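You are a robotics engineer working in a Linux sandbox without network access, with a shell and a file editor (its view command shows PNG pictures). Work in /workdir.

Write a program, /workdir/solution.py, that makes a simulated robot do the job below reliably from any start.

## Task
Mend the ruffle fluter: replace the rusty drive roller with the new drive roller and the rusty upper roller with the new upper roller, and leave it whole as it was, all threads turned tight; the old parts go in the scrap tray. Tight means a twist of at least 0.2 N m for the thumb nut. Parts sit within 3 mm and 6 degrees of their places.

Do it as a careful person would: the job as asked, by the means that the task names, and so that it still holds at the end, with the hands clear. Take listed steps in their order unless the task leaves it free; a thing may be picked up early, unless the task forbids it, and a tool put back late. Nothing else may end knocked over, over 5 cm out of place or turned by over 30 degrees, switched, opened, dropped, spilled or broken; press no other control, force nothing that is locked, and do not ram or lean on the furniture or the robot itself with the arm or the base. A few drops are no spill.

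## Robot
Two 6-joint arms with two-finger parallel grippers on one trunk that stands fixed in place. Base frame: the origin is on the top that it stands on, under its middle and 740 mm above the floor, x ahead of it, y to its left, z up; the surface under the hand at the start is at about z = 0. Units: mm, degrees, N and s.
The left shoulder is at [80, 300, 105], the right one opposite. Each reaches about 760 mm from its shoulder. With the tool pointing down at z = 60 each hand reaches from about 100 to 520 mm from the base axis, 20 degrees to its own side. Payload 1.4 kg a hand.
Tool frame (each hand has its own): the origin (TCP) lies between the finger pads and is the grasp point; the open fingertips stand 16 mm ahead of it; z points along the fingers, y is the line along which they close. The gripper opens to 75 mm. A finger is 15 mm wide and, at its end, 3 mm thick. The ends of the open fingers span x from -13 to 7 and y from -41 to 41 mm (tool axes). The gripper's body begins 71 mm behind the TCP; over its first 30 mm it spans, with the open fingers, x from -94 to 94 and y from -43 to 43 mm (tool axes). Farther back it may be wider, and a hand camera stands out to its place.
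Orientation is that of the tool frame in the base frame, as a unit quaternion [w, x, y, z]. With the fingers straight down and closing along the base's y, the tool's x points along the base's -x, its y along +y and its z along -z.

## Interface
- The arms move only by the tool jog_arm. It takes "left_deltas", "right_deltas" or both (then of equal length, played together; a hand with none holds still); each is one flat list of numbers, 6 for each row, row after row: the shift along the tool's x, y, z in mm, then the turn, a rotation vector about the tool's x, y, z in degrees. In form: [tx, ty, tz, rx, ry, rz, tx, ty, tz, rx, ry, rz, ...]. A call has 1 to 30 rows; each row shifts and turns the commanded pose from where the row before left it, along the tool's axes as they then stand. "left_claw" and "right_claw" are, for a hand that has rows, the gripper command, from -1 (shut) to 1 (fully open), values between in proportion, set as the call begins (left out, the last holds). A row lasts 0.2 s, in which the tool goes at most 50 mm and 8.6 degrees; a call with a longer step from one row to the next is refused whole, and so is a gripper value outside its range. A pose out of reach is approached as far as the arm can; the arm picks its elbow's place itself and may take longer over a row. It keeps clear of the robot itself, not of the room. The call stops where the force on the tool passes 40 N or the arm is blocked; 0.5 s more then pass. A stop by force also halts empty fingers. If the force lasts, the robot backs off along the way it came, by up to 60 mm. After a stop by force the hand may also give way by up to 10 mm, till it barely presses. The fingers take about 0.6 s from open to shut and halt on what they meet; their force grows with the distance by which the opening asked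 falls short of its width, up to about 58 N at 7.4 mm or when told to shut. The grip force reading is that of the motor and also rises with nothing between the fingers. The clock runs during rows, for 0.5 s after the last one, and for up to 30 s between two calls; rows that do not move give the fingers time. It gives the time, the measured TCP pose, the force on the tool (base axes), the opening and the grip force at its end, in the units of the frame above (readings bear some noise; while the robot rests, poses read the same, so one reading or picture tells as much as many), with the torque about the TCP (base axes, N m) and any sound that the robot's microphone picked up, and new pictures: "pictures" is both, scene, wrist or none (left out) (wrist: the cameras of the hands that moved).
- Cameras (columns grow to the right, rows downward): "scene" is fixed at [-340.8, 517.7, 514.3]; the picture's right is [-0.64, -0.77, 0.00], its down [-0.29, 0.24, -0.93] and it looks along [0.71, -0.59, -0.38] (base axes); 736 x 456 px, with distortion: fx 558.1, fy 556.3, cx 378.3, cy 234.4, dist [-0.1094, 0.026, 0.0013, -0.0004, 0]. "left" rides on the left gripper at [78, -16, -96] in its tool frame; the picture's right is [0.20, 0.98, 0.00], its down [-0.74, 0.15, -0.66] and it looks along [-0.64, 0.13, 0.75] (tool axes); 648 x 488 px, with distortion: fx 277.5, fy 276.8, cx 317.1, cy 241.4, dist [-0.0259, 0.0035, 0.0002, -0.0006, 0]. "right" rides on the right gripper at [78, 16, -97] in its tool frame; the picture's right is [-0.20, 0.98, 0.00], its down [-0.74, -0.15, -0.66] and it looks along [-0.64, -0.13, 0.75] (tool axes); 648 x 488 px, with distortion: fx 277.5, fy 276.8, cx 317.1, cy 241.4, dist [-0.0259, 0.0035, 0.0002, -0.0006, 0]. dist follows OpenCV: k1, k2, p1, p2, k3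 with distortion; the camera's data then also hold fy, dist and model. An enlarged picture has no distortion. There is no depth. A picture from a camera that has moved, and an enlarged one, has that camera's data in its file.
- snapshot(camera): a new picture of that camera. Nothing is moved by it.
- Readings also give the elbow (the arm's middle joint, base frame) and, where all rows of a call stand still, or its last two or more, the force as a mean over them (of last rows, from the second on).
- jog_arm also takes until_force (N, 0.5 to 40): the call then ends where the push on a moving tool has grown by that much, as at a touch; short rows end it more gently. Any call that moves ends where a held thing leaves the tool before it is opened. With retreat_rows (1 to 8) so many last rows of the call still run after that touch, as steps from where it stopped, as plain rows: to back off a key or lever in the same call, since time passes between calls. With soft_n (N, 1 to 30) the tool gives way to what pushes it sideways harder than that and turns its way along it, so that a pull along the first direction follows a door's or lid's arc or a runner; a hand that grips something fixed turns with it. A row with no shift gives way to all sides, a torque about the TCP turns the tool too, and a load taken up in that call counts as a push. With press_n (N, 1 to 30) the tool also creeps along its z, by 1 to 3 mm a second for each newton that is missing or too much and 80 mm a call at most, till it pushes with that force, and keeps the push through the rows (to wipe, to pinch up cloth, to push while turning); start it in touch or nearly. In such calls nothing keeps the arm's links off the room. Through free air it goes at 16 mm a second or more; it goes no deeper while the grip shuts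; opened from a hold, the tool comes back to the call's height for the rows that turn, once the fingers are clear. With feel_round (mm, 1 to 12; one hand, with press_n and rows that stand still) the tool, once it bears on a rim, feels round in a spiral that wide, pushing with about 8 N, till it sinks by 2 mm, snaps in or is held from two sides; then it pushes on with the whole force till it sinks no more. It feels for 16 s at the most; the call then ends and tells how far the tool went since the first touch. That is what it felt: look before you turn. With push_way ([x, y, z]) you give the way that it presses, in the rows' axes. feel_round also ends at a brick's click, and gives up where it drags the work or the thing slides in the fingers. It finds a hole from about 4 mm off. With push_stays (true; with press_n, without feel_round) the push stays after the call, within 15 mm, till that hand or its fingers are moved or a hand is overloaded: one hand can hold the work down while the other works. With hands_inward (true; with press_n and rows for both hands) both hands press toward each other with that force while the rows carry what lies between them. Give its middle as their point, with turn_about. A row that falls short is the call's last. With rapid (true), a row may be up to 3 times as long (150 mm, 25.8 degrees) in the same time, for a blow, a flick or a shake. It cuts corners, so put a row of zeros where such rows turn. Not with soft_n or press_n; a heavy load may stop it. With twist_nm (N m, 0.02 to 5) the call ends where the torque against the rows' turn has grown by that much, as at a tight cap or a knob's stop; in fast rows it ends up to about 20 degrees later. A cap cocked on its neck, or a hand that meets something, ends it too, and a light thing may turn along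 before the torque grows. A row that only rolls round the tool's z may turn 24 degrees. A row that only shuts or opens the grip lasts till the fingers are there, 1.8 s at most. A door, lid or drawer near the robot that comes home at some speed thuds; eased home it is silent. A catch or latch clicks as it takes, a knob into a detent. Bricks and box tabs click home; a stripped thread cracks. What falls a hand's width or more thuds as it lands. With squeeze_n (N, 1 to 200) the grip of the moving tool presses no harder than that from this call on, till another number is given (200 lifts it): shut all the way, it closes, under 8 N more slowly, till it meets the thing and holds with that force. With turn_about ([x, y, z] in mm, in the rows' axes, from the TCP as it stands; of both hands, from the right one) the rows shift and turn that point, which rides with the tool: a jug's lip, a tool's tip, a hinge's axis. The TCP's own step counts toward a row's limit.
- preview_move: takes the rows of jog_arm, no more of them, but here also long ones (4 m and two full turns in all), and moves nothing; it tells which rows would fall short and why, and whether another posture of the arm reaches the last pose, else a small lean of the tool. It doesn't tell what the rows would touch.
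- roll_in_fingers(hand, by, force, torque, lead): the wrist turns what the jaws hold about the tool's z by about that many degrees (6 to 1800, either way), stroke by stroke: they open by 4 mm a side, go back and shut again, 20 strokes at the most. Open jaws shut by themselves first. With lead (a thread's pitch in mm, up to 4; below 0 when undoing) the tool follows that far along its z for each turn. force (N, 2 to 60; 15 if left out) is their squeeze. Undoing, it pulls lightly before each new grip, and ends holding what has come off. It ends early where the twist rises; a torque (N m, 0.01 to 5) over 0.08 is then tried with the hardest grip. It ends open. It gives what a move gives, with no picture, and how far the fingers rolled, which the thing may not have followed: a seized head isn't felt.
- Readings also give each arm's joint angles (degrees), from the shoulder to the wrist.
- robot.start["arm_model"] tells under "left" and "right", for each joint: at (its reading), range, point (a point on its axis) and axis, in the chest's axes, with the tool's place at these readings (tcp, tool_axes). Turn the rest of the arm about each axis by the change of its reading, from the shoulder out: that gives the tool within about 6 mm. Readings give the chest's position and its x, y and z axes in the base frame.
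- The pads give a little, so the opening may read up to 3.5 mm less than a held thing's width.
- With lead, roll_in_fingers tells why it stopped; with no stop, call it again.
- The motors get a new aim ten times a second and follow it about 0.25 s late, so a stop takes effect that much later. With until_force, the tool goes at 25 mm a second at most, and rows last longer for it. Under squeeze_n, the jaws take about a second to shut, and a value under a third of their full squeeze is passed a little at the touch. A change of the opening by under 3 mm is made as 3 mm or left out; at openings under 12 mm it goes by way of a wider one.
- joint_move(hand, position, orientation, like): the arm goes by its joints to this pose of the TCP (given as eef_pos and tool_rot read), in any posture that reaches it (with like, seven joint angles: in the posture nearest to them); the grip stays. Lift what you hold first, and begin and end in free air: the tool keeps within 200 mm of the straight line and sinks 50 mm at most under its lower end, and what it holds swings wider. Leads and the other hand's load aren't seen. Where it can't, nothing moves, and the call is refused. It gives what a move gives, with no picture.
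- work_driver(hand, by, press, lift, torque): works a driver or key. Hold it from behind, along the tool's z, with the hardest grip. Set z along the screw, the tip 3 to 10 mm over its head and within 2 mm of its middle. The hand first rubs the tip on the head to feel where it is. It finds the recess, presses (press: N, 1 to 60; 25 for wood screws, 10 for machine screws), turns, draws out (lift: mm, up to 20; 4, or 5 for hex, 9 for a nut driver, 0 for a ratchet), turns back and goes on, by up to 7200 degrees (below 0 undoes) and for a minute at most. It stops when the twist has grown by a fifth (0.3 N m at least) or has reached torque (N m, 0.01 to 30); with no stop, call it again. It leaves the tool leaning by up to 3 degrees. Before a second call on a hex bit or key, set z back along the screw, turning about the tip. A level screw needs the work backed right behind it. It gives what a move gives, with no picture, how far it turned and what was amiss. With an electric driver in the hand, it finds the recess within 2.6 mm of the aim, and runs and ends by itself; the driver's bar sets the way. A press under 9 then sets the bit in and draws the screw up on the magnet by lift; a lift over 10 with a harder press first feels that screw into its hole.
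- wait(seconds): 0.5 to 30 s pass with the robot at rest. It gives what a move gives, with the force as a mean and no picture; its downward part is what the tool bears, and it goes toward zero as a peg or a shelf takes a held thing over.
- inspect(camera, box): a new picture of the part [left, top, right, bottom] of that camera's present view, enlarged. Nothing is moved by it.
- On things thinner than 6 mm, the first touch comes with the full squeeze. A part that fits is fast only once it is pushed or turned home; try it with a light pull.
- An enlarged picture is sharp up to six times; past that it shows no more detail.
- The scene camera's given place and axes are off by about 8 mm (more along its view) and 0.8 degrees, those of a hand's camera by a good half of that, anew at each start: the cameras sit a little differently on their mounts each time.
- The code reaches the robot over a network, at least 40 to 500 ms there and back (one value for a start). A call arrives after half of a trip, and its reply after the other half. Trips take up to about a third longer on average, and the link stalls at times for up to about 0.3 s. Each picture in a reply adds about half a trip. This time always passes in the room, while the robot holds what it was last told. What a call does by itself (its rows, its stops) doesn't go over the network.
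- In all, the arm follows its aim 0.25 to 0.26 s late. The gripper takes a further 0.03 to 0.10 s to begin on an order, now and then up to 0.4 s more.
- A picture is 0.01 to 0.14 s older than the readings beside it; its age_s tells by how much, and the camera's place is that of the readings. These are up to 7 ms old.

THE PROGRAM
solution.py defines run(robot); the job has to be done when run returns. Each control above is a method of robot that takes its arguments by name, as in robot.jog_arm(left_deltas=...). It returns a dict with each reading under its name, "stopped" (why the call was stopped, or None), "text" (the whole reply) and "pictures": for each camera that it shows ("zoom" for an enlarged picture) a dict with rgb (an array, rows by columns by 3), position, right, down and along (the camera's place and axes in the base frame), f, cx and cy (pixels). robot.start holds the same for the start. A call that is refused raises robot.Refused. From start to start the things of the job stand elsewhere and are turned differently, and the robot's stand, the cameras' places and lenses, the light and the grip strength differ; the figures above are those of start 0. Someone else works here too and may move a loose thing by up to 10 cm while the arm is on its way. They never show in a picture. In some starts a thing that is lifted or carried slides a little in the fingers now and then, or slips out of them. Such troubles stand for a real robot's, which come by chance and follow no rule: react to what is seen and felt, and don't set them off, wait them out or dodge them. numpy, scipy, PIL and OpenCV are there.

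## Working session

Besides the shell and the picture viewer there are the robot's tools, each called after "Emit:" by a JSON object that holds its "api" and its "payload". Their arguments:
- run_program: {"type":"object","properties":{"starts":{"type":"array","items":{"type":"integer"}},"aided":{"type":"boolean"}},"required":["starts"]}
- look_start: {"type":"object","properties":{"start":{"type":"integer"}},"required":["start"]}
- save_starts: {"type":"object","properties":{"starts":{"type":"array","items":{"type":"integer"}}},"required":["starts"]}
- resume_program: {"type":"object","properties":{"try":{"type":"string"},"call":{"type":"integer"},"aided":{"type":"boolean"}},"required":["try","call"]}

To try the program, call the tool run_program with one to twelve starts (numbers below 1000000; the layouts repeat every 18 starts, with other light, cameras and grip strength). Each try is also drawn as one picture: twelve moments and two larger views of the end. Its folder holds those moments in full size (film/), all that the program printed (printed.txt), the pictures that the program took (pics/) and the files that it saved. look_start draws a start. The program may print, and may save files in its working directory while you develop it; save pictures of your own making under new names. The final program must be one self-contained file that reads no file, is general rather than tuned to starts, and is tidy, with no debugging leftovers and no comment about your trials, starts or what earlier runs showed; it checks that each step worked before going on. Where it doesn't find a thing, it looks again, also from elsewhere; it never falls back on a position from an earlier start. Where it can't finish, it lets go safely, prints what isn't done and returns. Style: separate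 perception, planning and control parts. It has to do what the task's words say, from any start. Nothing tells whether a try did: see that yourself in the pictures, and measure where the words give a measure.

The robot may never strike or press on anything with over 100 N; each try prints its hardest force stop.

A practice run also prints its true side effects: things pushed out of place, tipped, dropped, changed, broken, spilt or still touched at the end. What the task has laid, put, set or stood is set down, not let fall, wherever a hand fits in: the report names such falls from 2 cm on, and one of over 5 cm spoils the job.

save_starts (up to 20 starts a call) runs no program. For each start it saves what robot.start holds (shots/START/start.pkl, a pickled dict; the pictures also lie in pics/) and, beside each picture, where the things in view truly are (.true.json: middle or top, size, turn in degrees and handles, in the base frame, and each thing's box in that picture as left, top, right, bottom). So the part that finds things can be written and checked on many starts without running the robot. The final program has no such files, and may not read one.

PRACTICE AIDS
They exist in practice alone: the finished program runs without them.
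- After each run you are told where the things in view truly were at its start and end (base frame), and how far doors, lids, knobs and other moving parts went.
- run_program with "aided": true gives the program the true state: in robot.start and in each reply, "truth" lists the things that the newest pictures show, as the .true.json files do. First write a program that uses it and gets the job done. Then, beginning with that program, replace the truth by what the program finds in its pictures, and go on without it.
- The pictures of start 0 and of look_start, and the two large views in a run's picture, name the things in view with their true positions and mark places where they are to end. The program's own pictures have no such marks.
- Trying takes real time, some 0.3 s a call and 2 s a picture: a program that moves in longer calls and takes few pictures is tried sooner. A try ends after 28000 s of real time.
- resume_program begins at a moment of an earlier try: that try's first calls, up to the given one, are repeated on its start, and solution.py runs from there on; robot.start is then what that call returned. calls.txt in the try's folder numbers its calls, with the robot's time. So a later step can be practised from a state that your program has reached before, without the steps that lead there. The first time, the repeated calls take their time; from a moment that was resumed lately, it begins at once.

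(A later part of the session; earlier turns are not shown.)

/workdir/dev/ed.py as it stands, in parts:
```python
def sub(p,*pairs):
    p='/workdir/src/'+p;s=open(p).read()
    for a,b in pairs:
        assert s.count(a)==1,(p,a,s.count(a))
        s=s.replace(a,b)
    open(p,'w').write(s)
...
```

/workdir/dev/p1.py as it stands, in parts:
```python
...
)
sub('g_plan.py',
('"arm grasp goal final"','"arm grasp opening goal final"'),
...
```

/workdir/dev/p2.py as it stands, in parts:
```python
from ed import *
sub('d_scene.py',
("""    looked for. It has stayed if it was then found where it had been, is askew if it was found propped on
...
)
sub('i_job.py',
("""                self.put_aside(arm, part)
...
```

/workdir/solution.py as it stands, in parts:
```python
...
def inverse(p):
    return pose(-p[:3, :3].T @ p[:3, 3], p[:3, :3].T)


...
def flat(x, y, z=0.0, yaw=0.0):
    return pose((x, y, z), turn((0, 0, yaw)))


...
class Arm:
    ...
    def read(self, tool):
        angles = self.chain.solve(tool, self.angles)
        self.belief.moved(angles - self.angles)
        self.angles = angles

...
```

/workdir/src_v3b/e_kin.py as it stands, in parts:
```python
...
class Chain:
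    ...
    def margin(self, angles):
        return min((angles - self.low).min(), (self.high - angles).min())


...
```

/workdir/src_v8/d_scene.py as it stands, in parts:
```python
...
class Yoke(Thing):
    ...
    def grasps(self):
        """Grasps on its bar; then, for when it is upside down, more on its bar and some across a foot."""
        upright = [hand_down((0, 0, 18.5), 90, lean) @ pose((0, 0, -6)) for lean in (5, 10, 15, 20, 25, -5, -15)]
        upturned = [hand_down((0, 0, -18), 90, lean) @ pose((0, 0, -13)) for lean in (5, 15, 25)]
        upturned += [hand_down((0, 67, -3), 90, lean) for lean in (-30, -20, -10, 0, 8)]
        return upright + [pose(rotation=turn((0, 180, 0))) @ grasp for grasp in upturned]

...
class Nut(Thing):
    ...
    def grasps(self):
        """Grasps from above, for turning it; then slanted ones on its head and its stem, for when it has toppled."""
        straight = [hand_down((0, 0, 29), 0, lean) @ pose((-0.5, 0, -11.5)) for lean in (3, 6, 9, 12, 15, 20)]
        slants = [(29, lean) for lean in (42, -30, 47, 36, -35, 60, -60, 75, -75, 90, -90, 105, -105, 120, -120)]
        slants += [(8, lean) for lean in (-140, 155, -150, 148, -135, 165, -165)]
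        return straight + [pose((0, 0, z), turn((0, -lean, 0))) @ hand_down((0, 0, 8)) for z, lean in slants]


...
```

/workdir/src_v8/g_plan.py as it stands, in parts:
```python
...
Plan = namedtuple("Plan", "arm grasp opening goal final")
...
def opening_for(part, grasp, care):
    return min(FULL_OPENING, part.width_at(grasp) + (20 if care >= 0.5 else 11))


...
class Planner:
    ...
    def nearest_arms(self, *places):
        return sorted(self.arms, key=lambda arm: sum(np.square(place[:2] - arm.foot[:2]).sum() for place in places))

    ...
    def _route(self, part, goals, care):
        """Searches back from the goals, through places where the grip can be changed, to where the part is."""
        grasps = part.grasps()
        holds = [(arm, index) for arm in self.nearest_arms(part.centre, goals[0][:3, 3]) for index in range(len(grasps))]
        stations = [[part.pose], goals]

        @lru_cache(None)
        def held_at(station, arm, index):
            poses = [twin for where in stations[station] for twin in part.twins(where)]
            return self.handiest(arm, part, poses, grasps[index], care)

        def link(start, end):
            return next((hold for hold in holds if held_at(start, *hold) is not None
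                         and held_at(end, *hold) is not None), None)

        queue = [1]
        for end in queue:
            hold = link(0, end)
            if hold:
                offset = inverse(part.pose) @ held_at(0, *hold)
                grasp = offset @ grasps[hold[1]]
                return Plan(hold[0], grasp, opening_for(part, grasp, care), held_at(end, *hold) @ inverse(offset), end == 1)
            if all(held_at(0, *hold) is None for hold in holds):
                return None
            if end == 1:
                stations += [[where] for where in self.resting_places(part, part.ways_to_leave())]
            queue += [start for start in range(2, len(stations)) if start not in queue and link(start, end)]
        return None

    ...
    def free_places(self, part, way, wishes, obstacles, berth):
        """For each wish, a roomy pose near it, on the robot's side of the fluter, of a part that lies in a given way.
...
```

```bash
cd /workdir; cat src/c_vision.py src/e_kin.py; sed -n '850p;1308p;1326p;1388p;1408p;1659p' /tmp/final.py
```

```text
# ================================================================ perception: finding them in pictures

Edges = namedtuple("Edges", "points pixels normals steps steadiness")
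Match = namedtuple("Match", "pose covariance score count")


def camera_pose(picture):
    axes = np.c_[picture["right"], picture["down"], picture["along"]]
    return pose(picture["position"], Rotation.from_matrix(axes).as_matrix())


class View:
    """A picture without distortion. Points and poses given to it are in the camera's frame."""

    def __init__(self, picture, tint=(0, 0)):
        rgb = np.asarray(picture["rgb"])
        self.size = np.array(rgb.shape[1::-1])
        self.focal = picture["f"]
        self.centre = np.array([picture["cx"], picture["cy"]]) - 0.5
        if picture.get("dist") is not None:
            given, wanted = (np.array([[self.focal, 0, self.centre[0]], [0, fy, self.centre[1]], [0, 0, 1]])
                             for fy in (picture["fy"], self.focal))
            maps = cv2.initUndistortRectifyMap(given, np.asarray(picture["dist"], float), None, wanted,
                                               rgb.shape[1::-1], cv2.CV_32FC1)
            rgb = cv2.remap(rgb, *maps, cv2.INTER_LINEAR, borderMode=cv2.BORDER_REPLICATE)
        self.rgb, self.tint = rgb, tint
        self.free = np.ones(rgb.shape[:2], np.uint8)
        self._blurred = {}

    def blurred(self, sigma):
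        if sigma not in self._blurred:
            self._blurred[sigma] = cv2.GaussianBlur(shade(self.rgb), (0, 0), sigma)
        return self._blurred[sigma]

    def project(self, points):
        return self.focal * points[..., :2] / np.maximum(points[..., 2:], 1) + self.centre

    def rays(self, pixels):
        return np.c_[(pixels - self.centre) / self.focal, np.ones(len(pixels))]

    def shows(self, points):
        pixels = self.project(points)
        inside = (points[:, 2] > 15) & (pixels > 3).all(1) & (pixels < self.size - 4).all(1)
        column, row = np.clip(pixels, 0, self.size - 1).astype(int).T
        return inside & (self.free[row, column] > 0)

    def blot(self, mask, points):
        """Clears the part of a mask that the hull of the points covers."""
        corners = cv2.convexHull(self.project(points).clip(-1e4, 1e4).astype(np.int32))
        cv2.fillConvexPoly(mask, corners, 0)
        cv2.polylines(mask, [corners], True, 0, int(self.focal / 70))

    def hide_gripper(self, tool, opening):
        for hull in [on_finger(hull, side, opening) for hull in FINGER_HULLS for side in (-1, 1)] + [GRIPPER_HULL]:
            self.blot(self.free, apply(tool, hull))


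def sample(image, pixels):
    pixels = pixels.astype(np.float32)
    return cv2.remap(image, pixels[..., 0], pixels[..., 1], cv2.INTER_LINEAR, borderMode=cv2.BORDER_REPLICATE)


def cast(solids, rays, starts=((0, 0, 0),)):
    """For rays, by default from the camera: at what multiple of itself each meets a solid, and which (-1: none)."""
    nearest, hit = np.full(len(rays), np.inf), np.full(len(rays), -1)
    for index, solid in enumerate(solids):
        eye, way = apply(inverse(solid.pose), starts), rays @ solid.pose[:3, :3] + 1e-12
        low, high = (-solid.half - eye) / way, (solid.half - eye) / way
        enter, leave = np.minimum(low, high).max(1), np.maximum(low, high).min(1)
        if solid.round:
            a, b, c = ((u[:, :2] * v[:, :2]).sum(1) for u, v in ((way, way), (way, eye), (eye, eye)))
            root = np.sqrt(np.maximum(b * b - a * (c - solid.half[0] ** 2), 0))
            enter, leave = np.maximum(enter, (-b - root) / a), np.minimum(leave, (-b + root) / a)
        closer = (enter < leave) & (enter > 0) & (enter < nearest)
        nearest[closer], hit[closer] = enter[closer], index
    return nearest, hit


def materials_hit(solids, hit):
    return np.array([solid.material for solid in solids] + [MATERIALS.index("table")])[hit]


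def materials_seen(solids, rays, depth, hit):
    """What shows where cast rays end: the material there, or that which a mirror shows."""
    seen = materials_hit(solids, hit)
    dull = [solid for solid in solids if MATERIALS[solid.material] not in ("steel", "mirror")]
    mirrored = seen == MATERIALS.index("mirror")
    if mirrored.any():
        rays, normals = rays[mirrored], np.array([solids[index].pose[:3, 2] for index in hit[mirrored]])
        bounced = rays - 2 * normals * (rays * normals).sum(1, keepdims=True)
        seen[mirrored] = materials_hit(dull, cast(dull, bounced, rays * depth[mirrored, None])[1])
    return seen


def outline(solid, spacing):
    """Rows of (point on a contour of the solid, its tangent, the shift that its bevel causes)."""
    eye, half = inverse(solid.pose)[:3, 3], solid.half
    pieces = [np.zeros((0, 9))]

    def add_line(middle, axis, shift):
        count = max(2, int(2 * half[axis] / spacing))
        rows = np.tile(np.r_[middle, np.eye(3)[axis], shift], (count, 1))
        rows[:, axis] = ((np.arange(count) + 0.5) / count * 2 - 1) * (half[axis] - solid.bevel)
        pieces.append(rows)

    if solid.round:
        angles = np.linspace(0, 2 * np.pi, max(20, int(2 * np.pi * half[0] / spacing)), endpoint=False)
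        cos, sin, zero = np.cos(angles), np.sin(angles), 0 * angles
        opening = np.arccos(min(1, half[0] / np.hypot(eye[0], eye[1])))
        for side in (-1, 1):
            pieces.append(np.c_[np.c_[cos, sin, side + zero] * half, -sin, cos, zero, zero, zero, zero])
            angle = np.arctan2(eye[1], eye[0]) + side * opening
            add_line(half * (np.cos(angle), np.sin(angle), 0), 2, np.zeros(3))
    else:
        for axis in range(3):
            for signs in ((-1, -1), (-1, 1), (1, -1), (1, 1)):
                corner = np.insert(np.array(signs, float), axis, 0)
                if (corner * eye > half).sum() == 1:
                    out = unit(np.cross(np.eye(3)[axis], corner * half - eye))
                    out *= np.sign(out @ corner)
                    add_line(corner * half, axis, out * solid.bevel * (1 - out @ corner))
    rows = np.vstack(pieces).reshape(-1, 3, 3) @ solid.pose[:3, :3].T
    rows[:, 0] += solid.pose[:3, 3]
    return rows


def normals_at(view, points, tangents):
    along = unit(view.project(points + 0.01 * tangents) - view.project(points))
    return np.c_[along[:, 1], -along[:, 0]]


def visible_edges(view, solids, others, spacing=2.0):
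    """The contours of the solids that part two materials in this view, with the step in shade to expect."""
    outlines = [outline(solid, spacing) for solid in solids]
    owner = np.concatenate([np.full(len(rows), index) for index, rows in enumerate(outlines)])
    rows = np.vstack(outlines)
    shown = view.shows(rows[:, 0])
    owner, (points, tangents, shifts) = owner[shown], rows[shown].transpose(1, 0, 2)
    pixels, normals = view.project(points), normals_at(view, points, tangents)
    aside = normals * view.focal / points[:, 2:]
    everything = solids + others
    rays = np.vstack([points, view.rays(pixels - aside), view.rays(pixels + aside)])
    depth, hit = cast(everything, rays)
    before, after = materials_seen(everything, rays, depth, hit).reshape(3, -1)[1:]
    in_front = depth[:len(points)] > 1 - 0.4 / points[:, 2]
    keep = in_front & (before != after) & (hit.reshape(3, -1)[1:] == owner).any(0)
    points = (points + shifts)[keep]
    return Edges(points, view.project(points), normals[keep], (SHADES[after] - SHADES[before])[keep],
                 np.minimum(STEADINESS[before], STEADINESS[after])[keep])


def finger_edges(view, tool, opening):
    starts, ways = FINGER_OUTLINE[:-1], np.diff(FINGER_OUTLINE, axis=0)
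    counts = np.maximum(3, np.linalg.norm(ways, axis=1) // 1.5).astype(int)
    line = np.vstack([start + way * ((np.arange(count) + 0.5) / count)[:, None]
                      for start, way, count in zip(starts, ways, counts)])
    points = apply(tool, np.vstack([on_finger(line, side, opening) for side in (-1, 1)]))
    tangents = np.vstack([np.repeat(ways, counts, 0) * (-side, -1, -side) for side in (-1, 1)]) @ tool[:3, :3].T
    shown = view.shows(points)
    points, tangents = points[shown], tangents[shown]
    steps = np.tile(SHADES[0] - SHADES[1], (len(points), 1))
    return Edges(points, view.project(points), normals_at(view, points, tangents), steps, np.ones(len(points)))


def edge_strength(gradients, edges, sigma):
    """How well the gradients (per pixel, across each edge) agree with the expected steps: 0 to 1."""
    weights = np.c_[edges.steadiness, np.ones((len(edges.steps), 2))]
    gradients, steps = gradients * weights[:, None], edges.steps * weights
    along = np.einsum("nkc,nc->nk", gradients, unit(steps))
    agreement = np.clip(along / (np.linalg.norm(gradients, axis=2) + 1e-6), 0, 1)
    return along * agreement ** 2 * 5 * np.hypot(sigma, 1) / np.linalg.norm(steps, axis=1)[:, None]


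def edge_candidates(view, edges, reach):
    """Offsets (in pixels, along the normals) and weights of the steps found near each expected edge."""
    sigma = 1 if reach < 14 else 2
    offsets = np.arange(-reach - 2, reach + 3)
    line = sample(view.blurred(sigma), edges.pixels[:, None] + offsets[:, None] * edges.normals[:, None])
    strength = edge_strength((line[:, 2:] - line[:, :-2]) / 2, edges, sigma)
    left, middle, right = strength[:, :-2], strength[:, 1:-1], strength[:, 2:]
    peak = (middle > left) & (middle >= right) & (middle > 0.15)
    fraction = np.where(peak, 0.5 * (left - right) / np.minimum(left + right - 2 * middle, -1e-9), 0)
    return offsets[2:-2] + fraction, np.where(peak, np.tanh(middle), 0)


def best_shift(view, edges_at, guess, reach):
    """Slides the outline across the picture, by up to reach mm, to where it meets the most edges."""
    edges = edges_at(guess)
    if len(edges.points) < 12:
        return guess, 0.0
    edges = Edges(*(field[::1 + len(field) // 250] for field in edges))
    scale = view.focal / np.median(edges.points[:, 2])
    sigma = max(1, round(scale * max(0.6, reach / 30)))
    ticks = np.arange(0, reach * scale + sigma, 1.5 * sigma)
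    shifts = grid(*[np.r_[-ticks[:0:-1], ticks]] * 2)
    pixels = edges.pixels[:, None] + shifts
    across = sigma * edges.normals[:, None]
    gradients = (sample(view.blurred(sigma), pixels + across) - sample(view.blurred(sigma), pixels - across))
    scores = np.tanh(edge_strength(gradients / (2 * sigma), edges, sigma)).mean(0)
    best = (scores * (1 - 0.1 * (shifts ** 2).sum(1) / (reach * scale) ** 2)).argmax()
    middle = edges.pixels.mean(0)
    return pose(rotation=swing(*view.rays(np.array([middle, middle + shifts[best]])))) @ guess, scores[best]


def refine(view, edges_at, start, prior, covariance, reaches):
    """Moves a pose till its edges lie on those of the picture, holding it to the prior as the covariance says."""
    stiffness, current = np.linalg.inv(covariance), start
    for reach in reaches:
        edges = edges_at(current)
        points, rows = edges.points, np.arange(len(edges.points))
        if len(points) < 12:
            return Match(prior, covariance, 0.0, len(points))
        scale = view.focal / np.median(points[:, 2])
        span = int(max(3, reach * scale))
        offsets, weights = edge_candidates(view, edges, span)
        slope = np.c_[edges.normals, -(edges.normals * points[:, :2]).sum(1) / points[:, 2]]
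        slope = slope * view.focal / points[:, 2:] @ current[:3, :3]
        jacobian = np.c_[slope, np.radians(np.cross(apply(inverse(current), points), slope))]
        drift, step = twist_of(inverse(prior) @ current), np.zeros(6)
        for width in np.geomspace(0.7 * span, max(1, 0.25 * span), 6):
            support = weights / (1 + ((offsets - (jacobian @ step)[:, None]) / width) ** 2) ** 2
            chosen = rows, support.argmax(1)
            weighted = jacobian.T * support[chosen] / (width ** 2 + (0.5 * scale) ** 2)
            information = weighted @ jacobian + stiffness
            step = np.linalg.solve(information, weighted @ offsets[chosen] - stiffness @ drift)
        current = current @ from_twist(step)
    agrees = (weights[chosen] > 0.2) & (np.abs(offsets[chosen] - jacobian @ step) < max(1.2, 0.7 * scale))
    return Match(current, np.linalg.inv(information), agrees.mean(), len(points))


def match(view, edges_at, prior, covariance):
    """The pose near the prior that explains the picture best.

    A doubtful prior is tried from several starts. A pose earns nothing by having its edges out of sight.
    """
    points = edges_at(prior).points
    if len(points) < 12:
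        return Match(prior, covariance, 0.0, len(points))
    lever = adjoint(inverse(pose(points.mean(0))) @ prior)[:2]
    doubt = np.sqrt(np.trace(lever @ covariance @ lever.T))
    reaches = (7, 5, 3, 2, 1.2) if doubt > 4 else (3.5, 2, 1.2)

    def fit_from(start):
        found = refine(view, edges_at, start, prior, covariance, reaches)
        return found._replace(score=found.score * min(1, found.count / (0.7 * len(points))))

    best = fit_from(prior)
    draws = np.random.default_rng(0).multivariate_normal(np.zeros(6), covariance, 6 if doubt > 4 else 2)
    for draw in [np.zeros(6), *draws]:
        if best.score > 0.88:
            break
        found = fit_from(best_shift(view, edges_at, prior @ from_twist(draw), min(45, 2 + 3 * doubt))[0])
        if found.score > best.score + 0.02:
            best = found
    return best


def edges_of(view, solids, others=()):
    return lambda where: visible_edges(view, placed(solids, where), list(others))


def tint_of(view):
    """The camera's colour cast, from what the view shows of the grey bench top."""
    shades = view.blurred(1)
    plain = (np.linalg.norm(shades[..., 1:], axis=2) < 0.6) & (shades[..., 0] > DARK) & (view.free > 0)
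    return np.median(shades[plain], axis=0)[1:] - SHADES[0, 1:] if plain.sum() > 500 else np.zeros(2)


def colour_mask(view, material, distance, rivals):
    """The pixels that look more like a material, seen from about a distance, than like its rivals.

    Black is told by its darkness, steel by its grey streaks, everything else by its hue.
    """
    brightness, hues = view.blurred(1)[..., 0], view.blurred(1)[..., 1:] - view.tint
    if material == "black":
        return brightness < DARK
    if material == "steel":
        wide, narrow = (np.ones((int(width * view.focal / distance) | 1,) * 2, np.uint8) for width in (12, 8))
        streaks = cv2.morphologyEx(view.blurred(0.6)[..., 0], cv2.MORPH_TOPHAT, wide) > 0.15
        grey = (np.linalg.norm(hues - SHADES[0, 1:], axis=2) < 0.25) & (brightness > DARK)
        return cv2.morphologyEx((streaks & grey).astype(np.uint8), cv2.MORPH_CLOSE, narrow) > 0
    names = [material] + [name for name in rivals if not name.startswith(material)]
    return np.linalg.norm(hues[..., None, :] - SHADES[list(map(MATERIALS.index, names)), 1:], axis=3).argmin(2) == 0


def coverage(view, solids, others):
    """What share of the solids is in view, and what share of that has its colour; each for the worst material."""
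    corners = np.vstack([corners_of(solid) for solid in solids])
    outer, distance = view.project(corners).clip(-view.size, 2 * view.size), np.linalg.norm(corners.mean(0))
    pixels = grid(*np.linspace(outer.min(0), outer.max(0), 70).T)
    rays = view.rays(pixels)
    own = materials_hit(solids, cast(solids, rays)[1])
    shown = view.shows(distance * rays) & (cast(solids + others, rays)[1] < len(solids))
    column, row = np.clip(pixels, 0, view.size - 1).astype(int).T
    shares = [(1.0, 1.0)]
    for material in {MATERIALS[solid.material] for solid in solids} - {"mirror"}:
        expected = own == MATERIALS.index(material)
        coloured = colour_mask(view, material, distance, ["table"])[row, column][expected & shown]
        shares.append((len(coloured) / (expected.sum() + 1), coloured.mean() if len(coloured) > 15 else 1))
    return np.min(shares, axis=0)


def on_level(view, camera, pixels, height):
    """The bench points at a height that pixels show."""
    rays = view.rays(pixels) @ camera[:3, :3].T
    return camera[:3, 3] + rays * (height - camera[2, 3]) / np.minimum(rays[:, 2:], -1e-3)


def footprint(points):
    """The middle and the direction of the least rectangle round level points, as a pose on the bench top."""
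    middle, (width, length), yaw = cv2.minAreaRect(points[:, :2].astype(np.float32))
    return flat(*middle, 0, (yaw + 90 * (width > length) + 90) % 180 - 90)


def patches(view, camera, material, area, known=()):
    """Outlines of the patches of a material that no known solid explains; the nearest in area comes first."""
    distances = np.linalg.norm(on_level(view, camera, grid(*map(np.arange, view.size)), 0) - camera[:3, 3], axis=1)
    mask = view.free * (colour_mask(view, material, camera[2, 3], MATERIALS) & (distances.reshape(view.size).T < 650))
    for solid in placed(known, inverse(camera)):
        if MATERIALS[solid.material].startswith(material) and view.shows(corners_of(solid)).any():
            view.blot(mask, corners_of(solid))
    mask = cv2.morphologyEx(mask, cv2.MORPH_OPEN, np.ones((4, 4), np.uint8))
    mask = cv2.morphologyEx(mask, cv2.MORPH_CLOSE, np.ones((9, 9), np.uint8))
    outlines = [contour[:, 0] for contour in cv2.findContours(mask, cv2.RETR_EXTERNAL, cv2.CHAIN_APPROX_SIMPLE)[0]]
    shares = np.array([cv2.contourArea(on_level(view, camera, pixels, 20)[:, :2].astype(np.float32)) / area
                       for pixels in outlines])
    return [outlines[index] for index in np.argsort(np.abs(np.log(shares + 1e-6))) if 0.15 < shares[index] < 5]

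# ================================================================ perception: where the hands are

JOINTS = [0, 1, 3, 4, 5, 6]
# The elbow is neither stretched nor folded all the way, and the shoulder does not swing the arm into the mast.
ELBOW_RANGE, INWARD_SWING = (25, 155), 88


def reading_pose(reply, hand):
    w, x, y, z = reply[hand + "_tool_rot"]
    return pose(reply[hand + "_eef_pos"], Rotation.from_quat([x, y, z, w]).as_matrix())


class Chain:
    """An arm as its readings describe it, in the robot's base frame."""

    def __init__(self, start, hand):
        model, chest = start["arm_model"][hand], np.array(start["chest position"])
        self.rest = np.array(model["at"])[JOINTS]
        self.low, self.high = np.array(model["range"], float)[JOINTS].T
        self.low[2], self.high[2] = ELBOW_RANGE
        self.low[0], self.high[0] = (-INWARD_SWING, 120) if hand == "left" else (-120, INWARD_SWING)
        self.points = np.array(model["point"])[JOINTS] + chest
        self.axes = unit(np.array(model["axis"])[JOINTS])
        self.tool = pose(model["tcp"] + chest, Rotation.from_matrix(np.array(model["tool_axes"]).T).as_matrix())

    def forward(self, angles):
        """The tool's pose, and its twist (in its own axes) for a degree of each joint."""
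        link, twists = np.eye(4), []
        for point, axis, angle in zip(self.points, self.axes, angles - self.rest):
            twists.append(adjoint(link @ pose(point)) @ np.r_[0, 0, 0, axis])
            link = link @ pose(point) @ pose(rotation=turn(axis * angle)) @ pose(-point)
        tool = link @ self.tool
        return tool, adjoint(inverse(tool)) @ np.array(twists).T

    def solve(self, target, angles):
        """The joint angles for a tool pose, starting from the given ones; limits are not applied."""
        for _ in range(40):
            tool, jacobian = self.forward(angles)
            step = np.linalg.lstsq(jacobian, twist_of(inverse(tool) @ target), rcond=None)[0]
            angles = angles + step / max(1, np.abs(step).max() / 20)
            if np.abs(step).max() < 0.003:
                break
        return (angles + 180) % 360 - 180


class Belief:
    """Where a tool truly is on the bench, given its readings: a Kalman filter fed by pictures.

    The state holds an offset and a play for each joint, a shift of the arm's foot with its turn about z,
    and a shift of the tool.
    """

    def __init__(self, chain, bench):
        self.chain, self.base = chain, inverse(bench)
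        self.state = np.zeros(19)
        self.covariance = spread(*[1.8] * 6, *[0.15] * 6, 20, 20, 8, 5, 2, 2, 2)
        self.slack = np.zeros(6)

    def _parts(self, state):
        offsets = state[:6] + state[6:12] * self.slack
        return flat(*state[12:16]) @ self.base, offsets, pose(state[16:])

    @property
    def robot_frame(self):
        return self._parts(self.state)[0]

    @property
    def limits(self):
        """The joints' limits as readings: an offset brings one of a joint's stops nearer."""
        offsets = self.state[:6]
        return self.chain.low + np.maximum(-offsets - 1, 0), self.chain.high - np.maximum(offsets - 1, 0)

    def tool(self, angles, state=None):
        foot, offsets, tip = self._parts(self.state if state is None else state)
        return foot @ self.chain.forward(angles + offsets)[0] @ tip

    def angles(self, target, near):
        foot, offsets, tip = self._parts(self.state)
        return self.chain.solve(inverse(foot) @ target @ inverse(tip), near + offsets) - offsets

    def sensitivity(self, angles):
        back = inverse(self.tool(angles))
        return np.array([twist_of(back @ self.tool(angles, self.state + 0.01 * step)) / 0.01
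                         for step in np.eye(len(self.state))]).T

    def moved(self, change):
        self.slack = np.clip(self.slack + change / 0.3, -1, 1)
        travel = np.abs(change)
        self.loosen(np.sqrt(0.07 ** 2 * np.minimum(travel, 1) + 0.025 ** 2 * travel))

    def loosen(self, degrees):
        self.covariance[:6, :6] += spread(*degrees * np.ones(6))

    def learn(self, lever, expected, innovation, remaining):
        """Takes in a fit that moved a pose by innovation and cut its covariance from expected to remaining."""
        gain = self.covariance @ lever.T @ np.linalg.inv(expected)
        self.state = self.state + gain @ innovation
        self.covariance = self.covariance - gain @ (expected - remaining) @ gain.T

            groups += [[self.cradle.pose @ flat(x, 0, 35, yaw) for yaw in (0, 180)[:1 + thing.drive]] for x in (-40, 40)]
        holds = [(arm, index) for arm in self.nearest_arms(part.centre, goals[0][:3, 3]) for index in range(len(grasps))]
                return Plan(hold[0], grasp, opening_for(part, grasp, care), held_at(end, *hold) @ inverse(offset), end == 1)
        poses = [where for way in ways for where, room in self.free_places(part, way, wishes, obstacles, 50) if room > 15]
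        """Arms and tool poses for looking at a bench point from several sides, then round it, then all over the bench."""
# Readings in N m: the 0.2 asked for plus the wrist's friction, which has to do where the fingers slip, and with a margin.
```

```bash
cd /workdir/dev; cat > e1.py <<'EOF'
from ed import *
sub('d_scene.py',('''            groups += [[self.cradle.pose @ flat(x, 0, 35, yaw) for yaw in (0, 180)[:1 + thing.drive]] for x in (-40, 40)]
''','''            yaws = (0, 180) if thing.drive else (0,)
            groups += [[self.cradle.pose @ flat(x, 0, 35, yaw) for yaw in yaws] for x in (-40, 40)]
'''))
sub('g_plan.py',
('''        grasps = part.grasps()
        holds = [(arm, index) for arm in self.nearest_arms(part.centre, goals[0][:3, 3]) for index in range(len(grasps))]
''','''        arms, grasps = self.nearest_arms(part.centre, goals[0][:3, 3]), part.grasps()
        holds = [(arm, index) for arm in arms for index in range(len(grasps))]
'''),
('''                grasp = offset @ grasps[hold[1]]
                return Plan(hold[0], grasp, opening_for(part, grasp, care), held_at(end, *hold) @ inverse(offset), end == 1)
''','''                grasp, goal = offset @ grasps[hold[1]], held_at(end, *hold) @ inverse(offset)
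                return Plan(hold[0], grasp, opening_for(part, grasp, care), goal, end == 1)
'''),
('''        poses = [where for way in ways for where, room in self.free_places(part, way, wishes, obstacles, 50) if room > 15]
''','''        poses = [where for way in ways
                 for where, room in self.free_places(part, way, wishes, obstacles, 50) if room > 15]
'''),
('Arms and tool poses for looking at a bench point from several sides, then round it, then all over the bench.','Arms and tool poses for looking at a point from several sides, then round it, then all over the bench.'))
sub('i_job.py',('# Readings in N m: the 0.2 asked for plus the wrist\'s friction, which has to do where the fingers slip, and with a margin.',
'# Twist readings (N m). The least is the 0.2 asked for plus the wrist\'s friction: enough where the fingers slip first.'))
EOF
PYTHONPATH=. python3 e1.py
cat > final.py <<'EOF'
import glob
s='\n\n\n'.join(open(f).read().strip('\n') for f in sorted(glob.glob('/workdir/src/*.py')))+'\n'
open('/workdir/solution.py','w').write(s);compile(s,'solution.py','exec');print(len(s.split('\n')),max(map(len,s.split('\n'))))
EOF
python3 final.py; time python3 t11.py | cut -c1-150; cd ..; dev/mk.sh -
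```

```text
2151 119
0 [ 310. -100.] l12[120, 140] r3[210, -190] r5[190, -50] r10 r10 l18 l18 r5 l12 r3 1.8
1 [310. -50.] l6[190, 110] r6[190, -170] r5[190, -30] r10 r10 l10 l10 r5 l6 r6 1.4
2 [ 310. -100.] l12[190, 90] r3[210, -190] r5[190, -50] r10 r10 l18 l18 r5 l12 r3 1.7
3 [310. -50.] l6[120, 120] r6[190, -170] r5[190, -30] r10 r10 l10 l10 r5 l6 r6 1.3
4 [310.  50.] l3[200, 170] r9[150, -120] l5[190, 20] r10 r10 l10 l10 l5 l3 r9 1.3
5 [260. -50.] l6[140, 120] r3[160, -150] r5[160, -20] r10 r10 l10 l10 r5 l6 r3 1.2
6 [310.   0.] l6[190, 140] r6[150, -140] l10[190, 0] r10 r10 l10 l10 l10 l6 r6 1.4
7 [260.   0.] l3[160, 140] r3[120, -130] l5[160, 0] r10 r10 l10 l10 l5 l3 r3 1.0
8 [310.   0.] l6[190, 140] r6[150, -140] l10[190, 0] r10 r10 l10 l10 l10 l6 r6 1.4
9 [310.   0.] l6[140, 130] r6[160, -150] r10[190, -20] r10 r10 l10 l10 r10 l6 r6 1.3
10 [260.  50.] l3[160, 150] r6[110, -120] l5[160, 20] r10 r10 l10 l10 l5 l3 r6 1.2
11 [310.   0.] l6[190, 140] r6[150, -140] l10[190, 0] r10 r10 l10 l10 l10 l6 r6 1.4
12 [260.  50.] l3[160, 150] r6[110, -120] l5[160, 20] r10 r10 l10 l10 l5 l3 r6 1.2
13 [310.   0.] l6[190, 140] r6[150, -140] l10[190, 0] r10 r10 l10 l10 l10 l6 r6 1.4
14 [310.   0.] l6[160, 130] r6[150, -140] l10[190, 0] r10 r10 l10 l10 l10 l6 r6 1.4
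15 [310.  50.] l3[190, 160] r9[150, -120] l5[190, 20] r10 r10 l10 l10 l5 l3 r9 1.3
16 [ 260. -100.] l9[150, 90] r3[90, -130] r5[160, -50] r10 r10 l10 l10 r5 l9 r3 1.3
17 [310.   0.] l6[190, 140] r6[150, -140] l10[190, 0] r10 r10 l10 l10 l10 l6 r6 1.4
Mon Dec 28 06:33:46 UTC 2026
real	0m26.145s
user	0m26.216s
sys	0m0.112s
```

Emit:
{"api": "run_program", "payload": {"starts": [112,113,114,115,116,117,118,119,120,121,122,123], "aided": false}}

```text
start 112: the program crashed; ended at 47 s after 21 calls; force stops 0; side effects: none; picture: runs/046_start112/film.png
truly, at the start (base frame, mm): new drive roller middle [353.0, 344.0, 35.0], turned 171.0 degrees; new upper roller middle [434.0, 341.0, 35.0], turned 171.0 degrees; fluter yoke middle [310.0, 50.0, 101.0], turned -90.0 degrees; thumb nut middle [289.0, 124.0, 112.0], turned -90.0 degrees; thumb nut middle [331.0, -24.0, 112.0], turned -90.0 degrees; rusty drive roller middle [310.0, 40.0, 52.0], turned 179.0 degrees; rusty upper roller middle [310.0, 50.0, 80.0], turned -177.0 degrees; roller cradle middle [393.0, 348.0, 19.0], turned -99.0 degrees; scrap tray middle [310.0, -240.0, 15.0], turned -90.0 degrees; fabric remnant middle [345.0, -560.0, 15.0], turned -93.0 degrees; leaflet middle [616.0, -63.0, 133.0], turned -83.0 degrees; fabric remnant middle [625.0, -560.0, 15.0], turned -87.0 degrees; fabric remnant middle [345.0, 660.0, 15.0], turned -88.0 degrees; fabric remnant middle [625.0, 660.0, 15.0], turned -91.0 degrees
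truly, at the end (base frame, mm): new drive roller middle [353.0, 344.0, 35.0], turned 171.0 degrees; new upper roller middle [434.0, 341.0, 35.0], turned 171.0 degrees; fluter yoke middle [310.0, 50.0, 101.0], turned -90.0 degrees; thumb nut middle [289.0, 124.0, 112.0], turned -90.0 degrees; thumb nut middle [331.0, -24.0, 112.0], turned -90.0 degrees; rusty drive roller middle [310.0, 40.0, 52.0], turned 179.0 degrees; rusty upper roller middle [310.0, 50.0, 80.0], turned -177.0 degrees; scrap tray top [310.0, -240.0, 4.0], turned -90.0 degrees; scrap tray middle [310.0, -240.0, 15.0], turned -90.0 degrees; roller cradle middle [393.0, 348.0, 19.0], turned -99.0 degrees; fabric remnant middle [345.0, 660.0, 15.0], turned -88.0 degrees; fabric remnant middle [345.0, -560.0, 15.0], turned -93.0 degrees; leaflet middle [616.0, -63.0, 133.0], turned -83.0 degrees; notions box middle [80.0, -622.0, 60.0], turned -180.0 degrees
Traceback (most recent call last):
  File "solution.py", line 2276, in run
    def run(robot): run_dev(robot,RESUME,UNTIL)
                    ~~~~~~~^^^^^^^^^^^^^^^^^^^^
  File "solution.py", line 2274, in run_dev
    _run(robot)
    ~~~~^^^^^^^
  File "solution.py", line 2142, in run
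    job.insist(step)
    ~~~~~~~~~~^^^^^^
  File "solution.py", line 2241, in g
    try: o=f(self,*a,**k)
           ~^^^^^^^^^^^^^
  File "solution.py", line 1698, in insist
    return step()
  File "solution.py", line 2266, in go
    step()
    ~~~~^^
  File "solution.py", line 2241, in g
    try: o=f(self,*a,**k)
           ~^^^^^^^^^^^^^
  File "solution.py", line 1763, in survey
    self.search(stand, flat(0, 280 * side))
    ~~~~~~~~~~~^^^^^^^^^^^^^^^^^^^^^^^^^^^^
  File "solution.py", line 2241, in g
    try: o=f(self,*a,**k)
           ~^^^^^^^^^^^^^
  File "solution.py", line 1783, in search
    glimpse = self.look_for(thing, *lookout, doubt)
  File "solution.py", line 2241, in g
    try: o=f(self,*a,**k)
           ~^^^^^^^^^^^^^
  File "solution.py", line 1773, in look_for
    return arm.eye.sight(thing, doubt)
           ~~~~~~~~~~~~~^^^^^^^^^^^^^^
  File "solution.py", line 2247, in g
    if (cls is Eye or name=='seat') and th: log('  =',name,th[0].name,_short(o),_short(th[0].pose),_truth(_JOB[0],th[0]),('grip '+_short(th[0].grip)) if th[0].holder else '')
                                                                                                   ~~~~~~^^^^^^^^^^^^^^^
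  File "solution.py", line 2231, in _truth
    c=[(np.linalg.norm(c-t['centre']),(c-t['centre']).round(1).tolist(),t['tilt']) for t in T if t['name']==key and 'centre' in t]
                                                                                            ^
TypeError: 'function' object is not iterable

start 113: the program crashed; ended at 58 s after 23 calls; force stops 0; side effects: none; picture: runs/046_start113/film.png
truly, at the start (base frame, mm): new drive roller middle [223.0, 221.0, 35.0], turned -145.0 degrees; new upper roller middle [284.0, 274.0, 35.0], turned -145.0 degrees; fluter yoke middle [260.0, -50.0, 101.0], turned -90.0 degrees; thumb nut middle [239.0, 24.0, 112.0], turned -90.0 degrees; thumb nut middle [281.0, -124.0, 112.0], turned -90.0 degrees; rusty drive roller middle [260.0, -60.0, 52.0], turned 179.0 degrees; rusty upper roller middle [260.0, -50.0, 80.0], turned -177.0 degrees; scrap tray top [260.0, -340.0, 4.0], turned -90.0 degrees; roller cradle middle [250.0, 251.0, 19.0], turned -55.0 degrees; scrap tray middle [260.0, -340.0, 15.0], turned -90.0 degrees; fabric remnant middle [295.0, 560.0, 15.0], turned -88.0 degrees; leaflet middle [573.0, -31.0, 133.0], turned -104.0 degrees; fabric remnant middle [575.0, 560.0, 15.0], turned -91.0 degrees; fabric remnant middle [295.0, -660.0, 15.0], turned -93.0 degrees; fabric remnant middle [575.0, -660.0, 15.0], turned -87.0 degrees
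truly, at the end (base frame, mm): new drive roller middle [223.0, 221.0, 35.0], turned -145.0 degrees; new upper roller middle [284.0, 274.0, 35.0], turned -145.0 degrees; fluter yoke middle [260.0, -50.0, 101.0], turned -90.0 degrees; thumb nut middle [239.0, 24.0, 112.0], turned -90.0 degrees; thumb nut middle [281.0, -124.0, 112.0], turned -90.0 degrees; rusty drive roller middle [260.0, -60.0, 52.0], turned 179.0 degrees; rusty upper roller middle [260.0, -50.0, 80.0], turned -177.0 degrees; scrap tray top [260.0, -340.0, 4.0], turned -90.0 degrees; scrap tray middle [260.0, -340.0, 15.0], turned -90.0 degrees; roller cradle middle [250.0, 251.0, 19.0], turned -55.0 degrees; fabric remnant middle [295.0, -660.0, 15.0], turned -93.0 degrees; notions box middle [30.0, -722.0, 60.0], turned -180.0 degrees; fabric remnant middle [575.0, -660.0, 15.0], turned -87.0 degrees
Traceback (most recent call last):
  File "solution.py", line 2276, in run
    def run(robot): run_dev(robot,RESUME,UNTIL)
                    ~~~~~~~^^^^^^^^^^^^^^^^^^^^
  File "solution.py", line 2274, in run_dev
    _run(robot)
    ~~~~^^^^^^^
  File "solution.py", line 2142, in run
    job.insist(step)
    ~~~~~~~~~~^^^^^^
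  File "solution.py", line 2241, in g
    try: o=f(self,*a,**k)
           ~^^^^^^^^^^^^^
  File "solution.py", line 1698, in insist
    return step()
  File "solution.py", line 2266, in go
    step()
    ~~~~^^
  File "solution.py", line 2241, in g
    try: o=f(self,*a,**k)
           ~^^^^^^^^^^^^^
  File "solution.py", line 1763, in survey
    self.search(stand, flat(0, 280 * side))
    ~~~~~~~~~~~^^^^^^^^^^^^^^^^^^^^^^^^^^^^
  File "solution.py", line 2241, in g
    try: o=f(self,*a,**k)
           ~^^^^^^^^^^^^^
  File "solution.py", line 1783, in search
    glimpse = self.look_for(thing, *lookout, doubt)
  File "solution.py", line 2241, in g
    try: o=f(self,*a,**k)
           ~^^^^^^^^^^^^^
  File "solution.py", line 1773, in look_for
    return arm.eye.sight(thing, doubt)
           ~~~~~~~~~~~~~^^^^^^^^^^^^^^
  File "solution.py", line 2247, in g
    if (cls is Eye or name=='seat') and th: log('  =',name,th[0].name,_short(o),_short(th[0].pose),_truth(_JOB[0],th[0]),('grip '+_short(th[0].grip)) if th[0].holder else '')
                                                                                                   ~~~~~~^^^^^^^^^^^^^^^
  File "solution.py", line 2231, in _truth
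    c=[(np.linalg.norm(c-t['centre']),(c-t['centre']).round(1).tolist(),t['tilt']) for t in T if t['name']==key and 'centre' in t]
                                                                                            ^
TypeError: 'function' object is not iterable

start 114: the program crashed; ended at 53 s after 23 calls; force stops 0; side effects: none; picture: runs/046_start114/film.png
truly, at the start (base frame, mm): new drive roller middle [290.0, 249.0, 35.0], turned -167.0 degrees; new upper roller middle [366.0, 277.0, 35.0], turned -167.0 degrees; fluter yoke middle [310.0, 0.0, 101.0], turned -90.0 degrees; thumb nut middle [289.0, 74.0, 112.0], turned -90.0 degrees; thumb nut middle [331.0, -74.0, 112.0], turned -90.0 degrees; rusty drive roller middle [310.0, -10.0, 52.0], turned 179.0 degrees; rusty upper roller middle [310.0, 0.0, 80.0], turned -177.0 degrees; scrap tray top [310.0, -290.0, 4.0], turned -90.0 degrees; roller cradle middle [326.0, 268.0, 19.0], turned -77.0 degrees; scrap tray middle [310.0, -290.0, 15.0], turned -90.0 degrees; leaflet middle [559.0, 47.0, 133.0], turned -95.0 degrees; fabric remnant middle [345.0, 610.0, 15.0], turned -88.0 degrees; fabric remnant middle [345.0, -610.0, 15.0], turned -93.0 degrees; fabric remnant middle [625.0, 610.0, 15.0], turned -91.0 degrees; fabric remnant middle [625.0, -610.0, 15.0], turned -87.0 degrees
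truly, at the end (base frame, mm): new drive roller middle [290.0, 249.0, 35.0], turned -167.0 degrees; new upper roller middle [366.0, 277.0, 35.0], turned -167.0 degrees; fluter yoke middle [310.0, 0.0, 101.0], turned -90.0 degrees; thumb nut middle [289.0, 74.0, 112.0], turned -90.0 degrees; thumb nut middle [331.0, -74.0, 112.0], turned -90.0 degrees; rusty drive roller middle [310.0, -10.0, 52.0], turned 179.0 degrees; rusty upper roller middle [310.0, 0.0, 80.0], turned -177.0 degrees; scrap tray top [310.0, -290.0, 4.0], turned -90.0 degrees; scrap tray middle [310.0, -290.0, 15.0], turned -90.0 degrees; roller cradle middle [326.0, 268.0, 19.0], turned -77.0 degrees; fabric remnant middle [345.0, 610.0, 15.0], turned -88.0 degrees; notions box middle [80.0, 672.0, 60.0], turned 0.0 degrees; fabric remnant middle [345.0, -610.0, 15.0], turned -93.0 degrees; notions box middle [80.0, -672.0, 60.0], turned -180.0 degrees; fabric remnant middle [625.0, 610.0, 15.0], turned -91.0 degrees
Traceback (most recent call last):
  File "solution.py", line 2276, in run
    def run(robot): run_dev(robot,RESUME,UNTIL)
                    ~~~~~~~^^^^^^^^^^^^^^^^^^^^
  File "solution.py", line 2274, in run_dev
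    _run(robot)
    ~~~~^^^^^^^
  File "solution.py", line 2142, in run
    job.insist(step)
    ~~~~~~~~~~^^^^^^
  File "solution.py", line 2241, in g
    try: o=f(self,*a,**k)
           ~^^^^^^^^^^^^^
  File "solution.py", line 1698, in insist
    return step()
  File "solution.py", line 2266, in go
    step()
    ~~~~^^
  File "solution.py", line 2241, in g
    try: o=f(self,*a,**k)
           ~^^^^^^^^^^^^^
  File "solution.py", line 1763, in survey
    self.search(stand, flat(0, 280 * side))
    ~~~~~~~~~~~^^^^^^^^^^^^^^^^^^^^^^^^^^^^
  File "solution.py", line 2241, in g
    try: o=f(self,*a,**k)
           ~^^^^^^^^^^^^^
  File "solution.py", line 1783, in search
    glimpse = self.look_for(thing, *lookout, doubt)
  File "solution.py", line 2241, in g
    try: o=f(self,*a,**k)
           ~^^^^^^^^^^^^^
  File "solution.py", line 1773, in look_for
    return arm.eye.sight(thing, doubt)
           ~~~~~~~~~~~~~^^^^^^^^^^^^^^
  File "solution.py", line 2247, in g
    if (cls is Eye or name=='seat') and th: log('  =',name,th[0].name,_short(o),_short(th[0].pose),_truth(_JOB[0],th[0]),('grip '+_short(th[0].grip)) if th[0].holder else '')
                                                                                                   ~~~~~~^^^^^^^^^^^^^^^
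  File "solution.py", line 2231, in _truth
    c=[(np.linalg.norm(c-t['centre']),(c-t['centre']).round(1).tolist(),t['tilt']) for t in T if t['name']==key and 'centre' in t]
                                                                                            ^
TypeError: 'function' object is not iterable

start 115: the program crashed; ended at 51 s after 22 calls; force stops 0; side effects: none; picture: runs/046_start115/film.png
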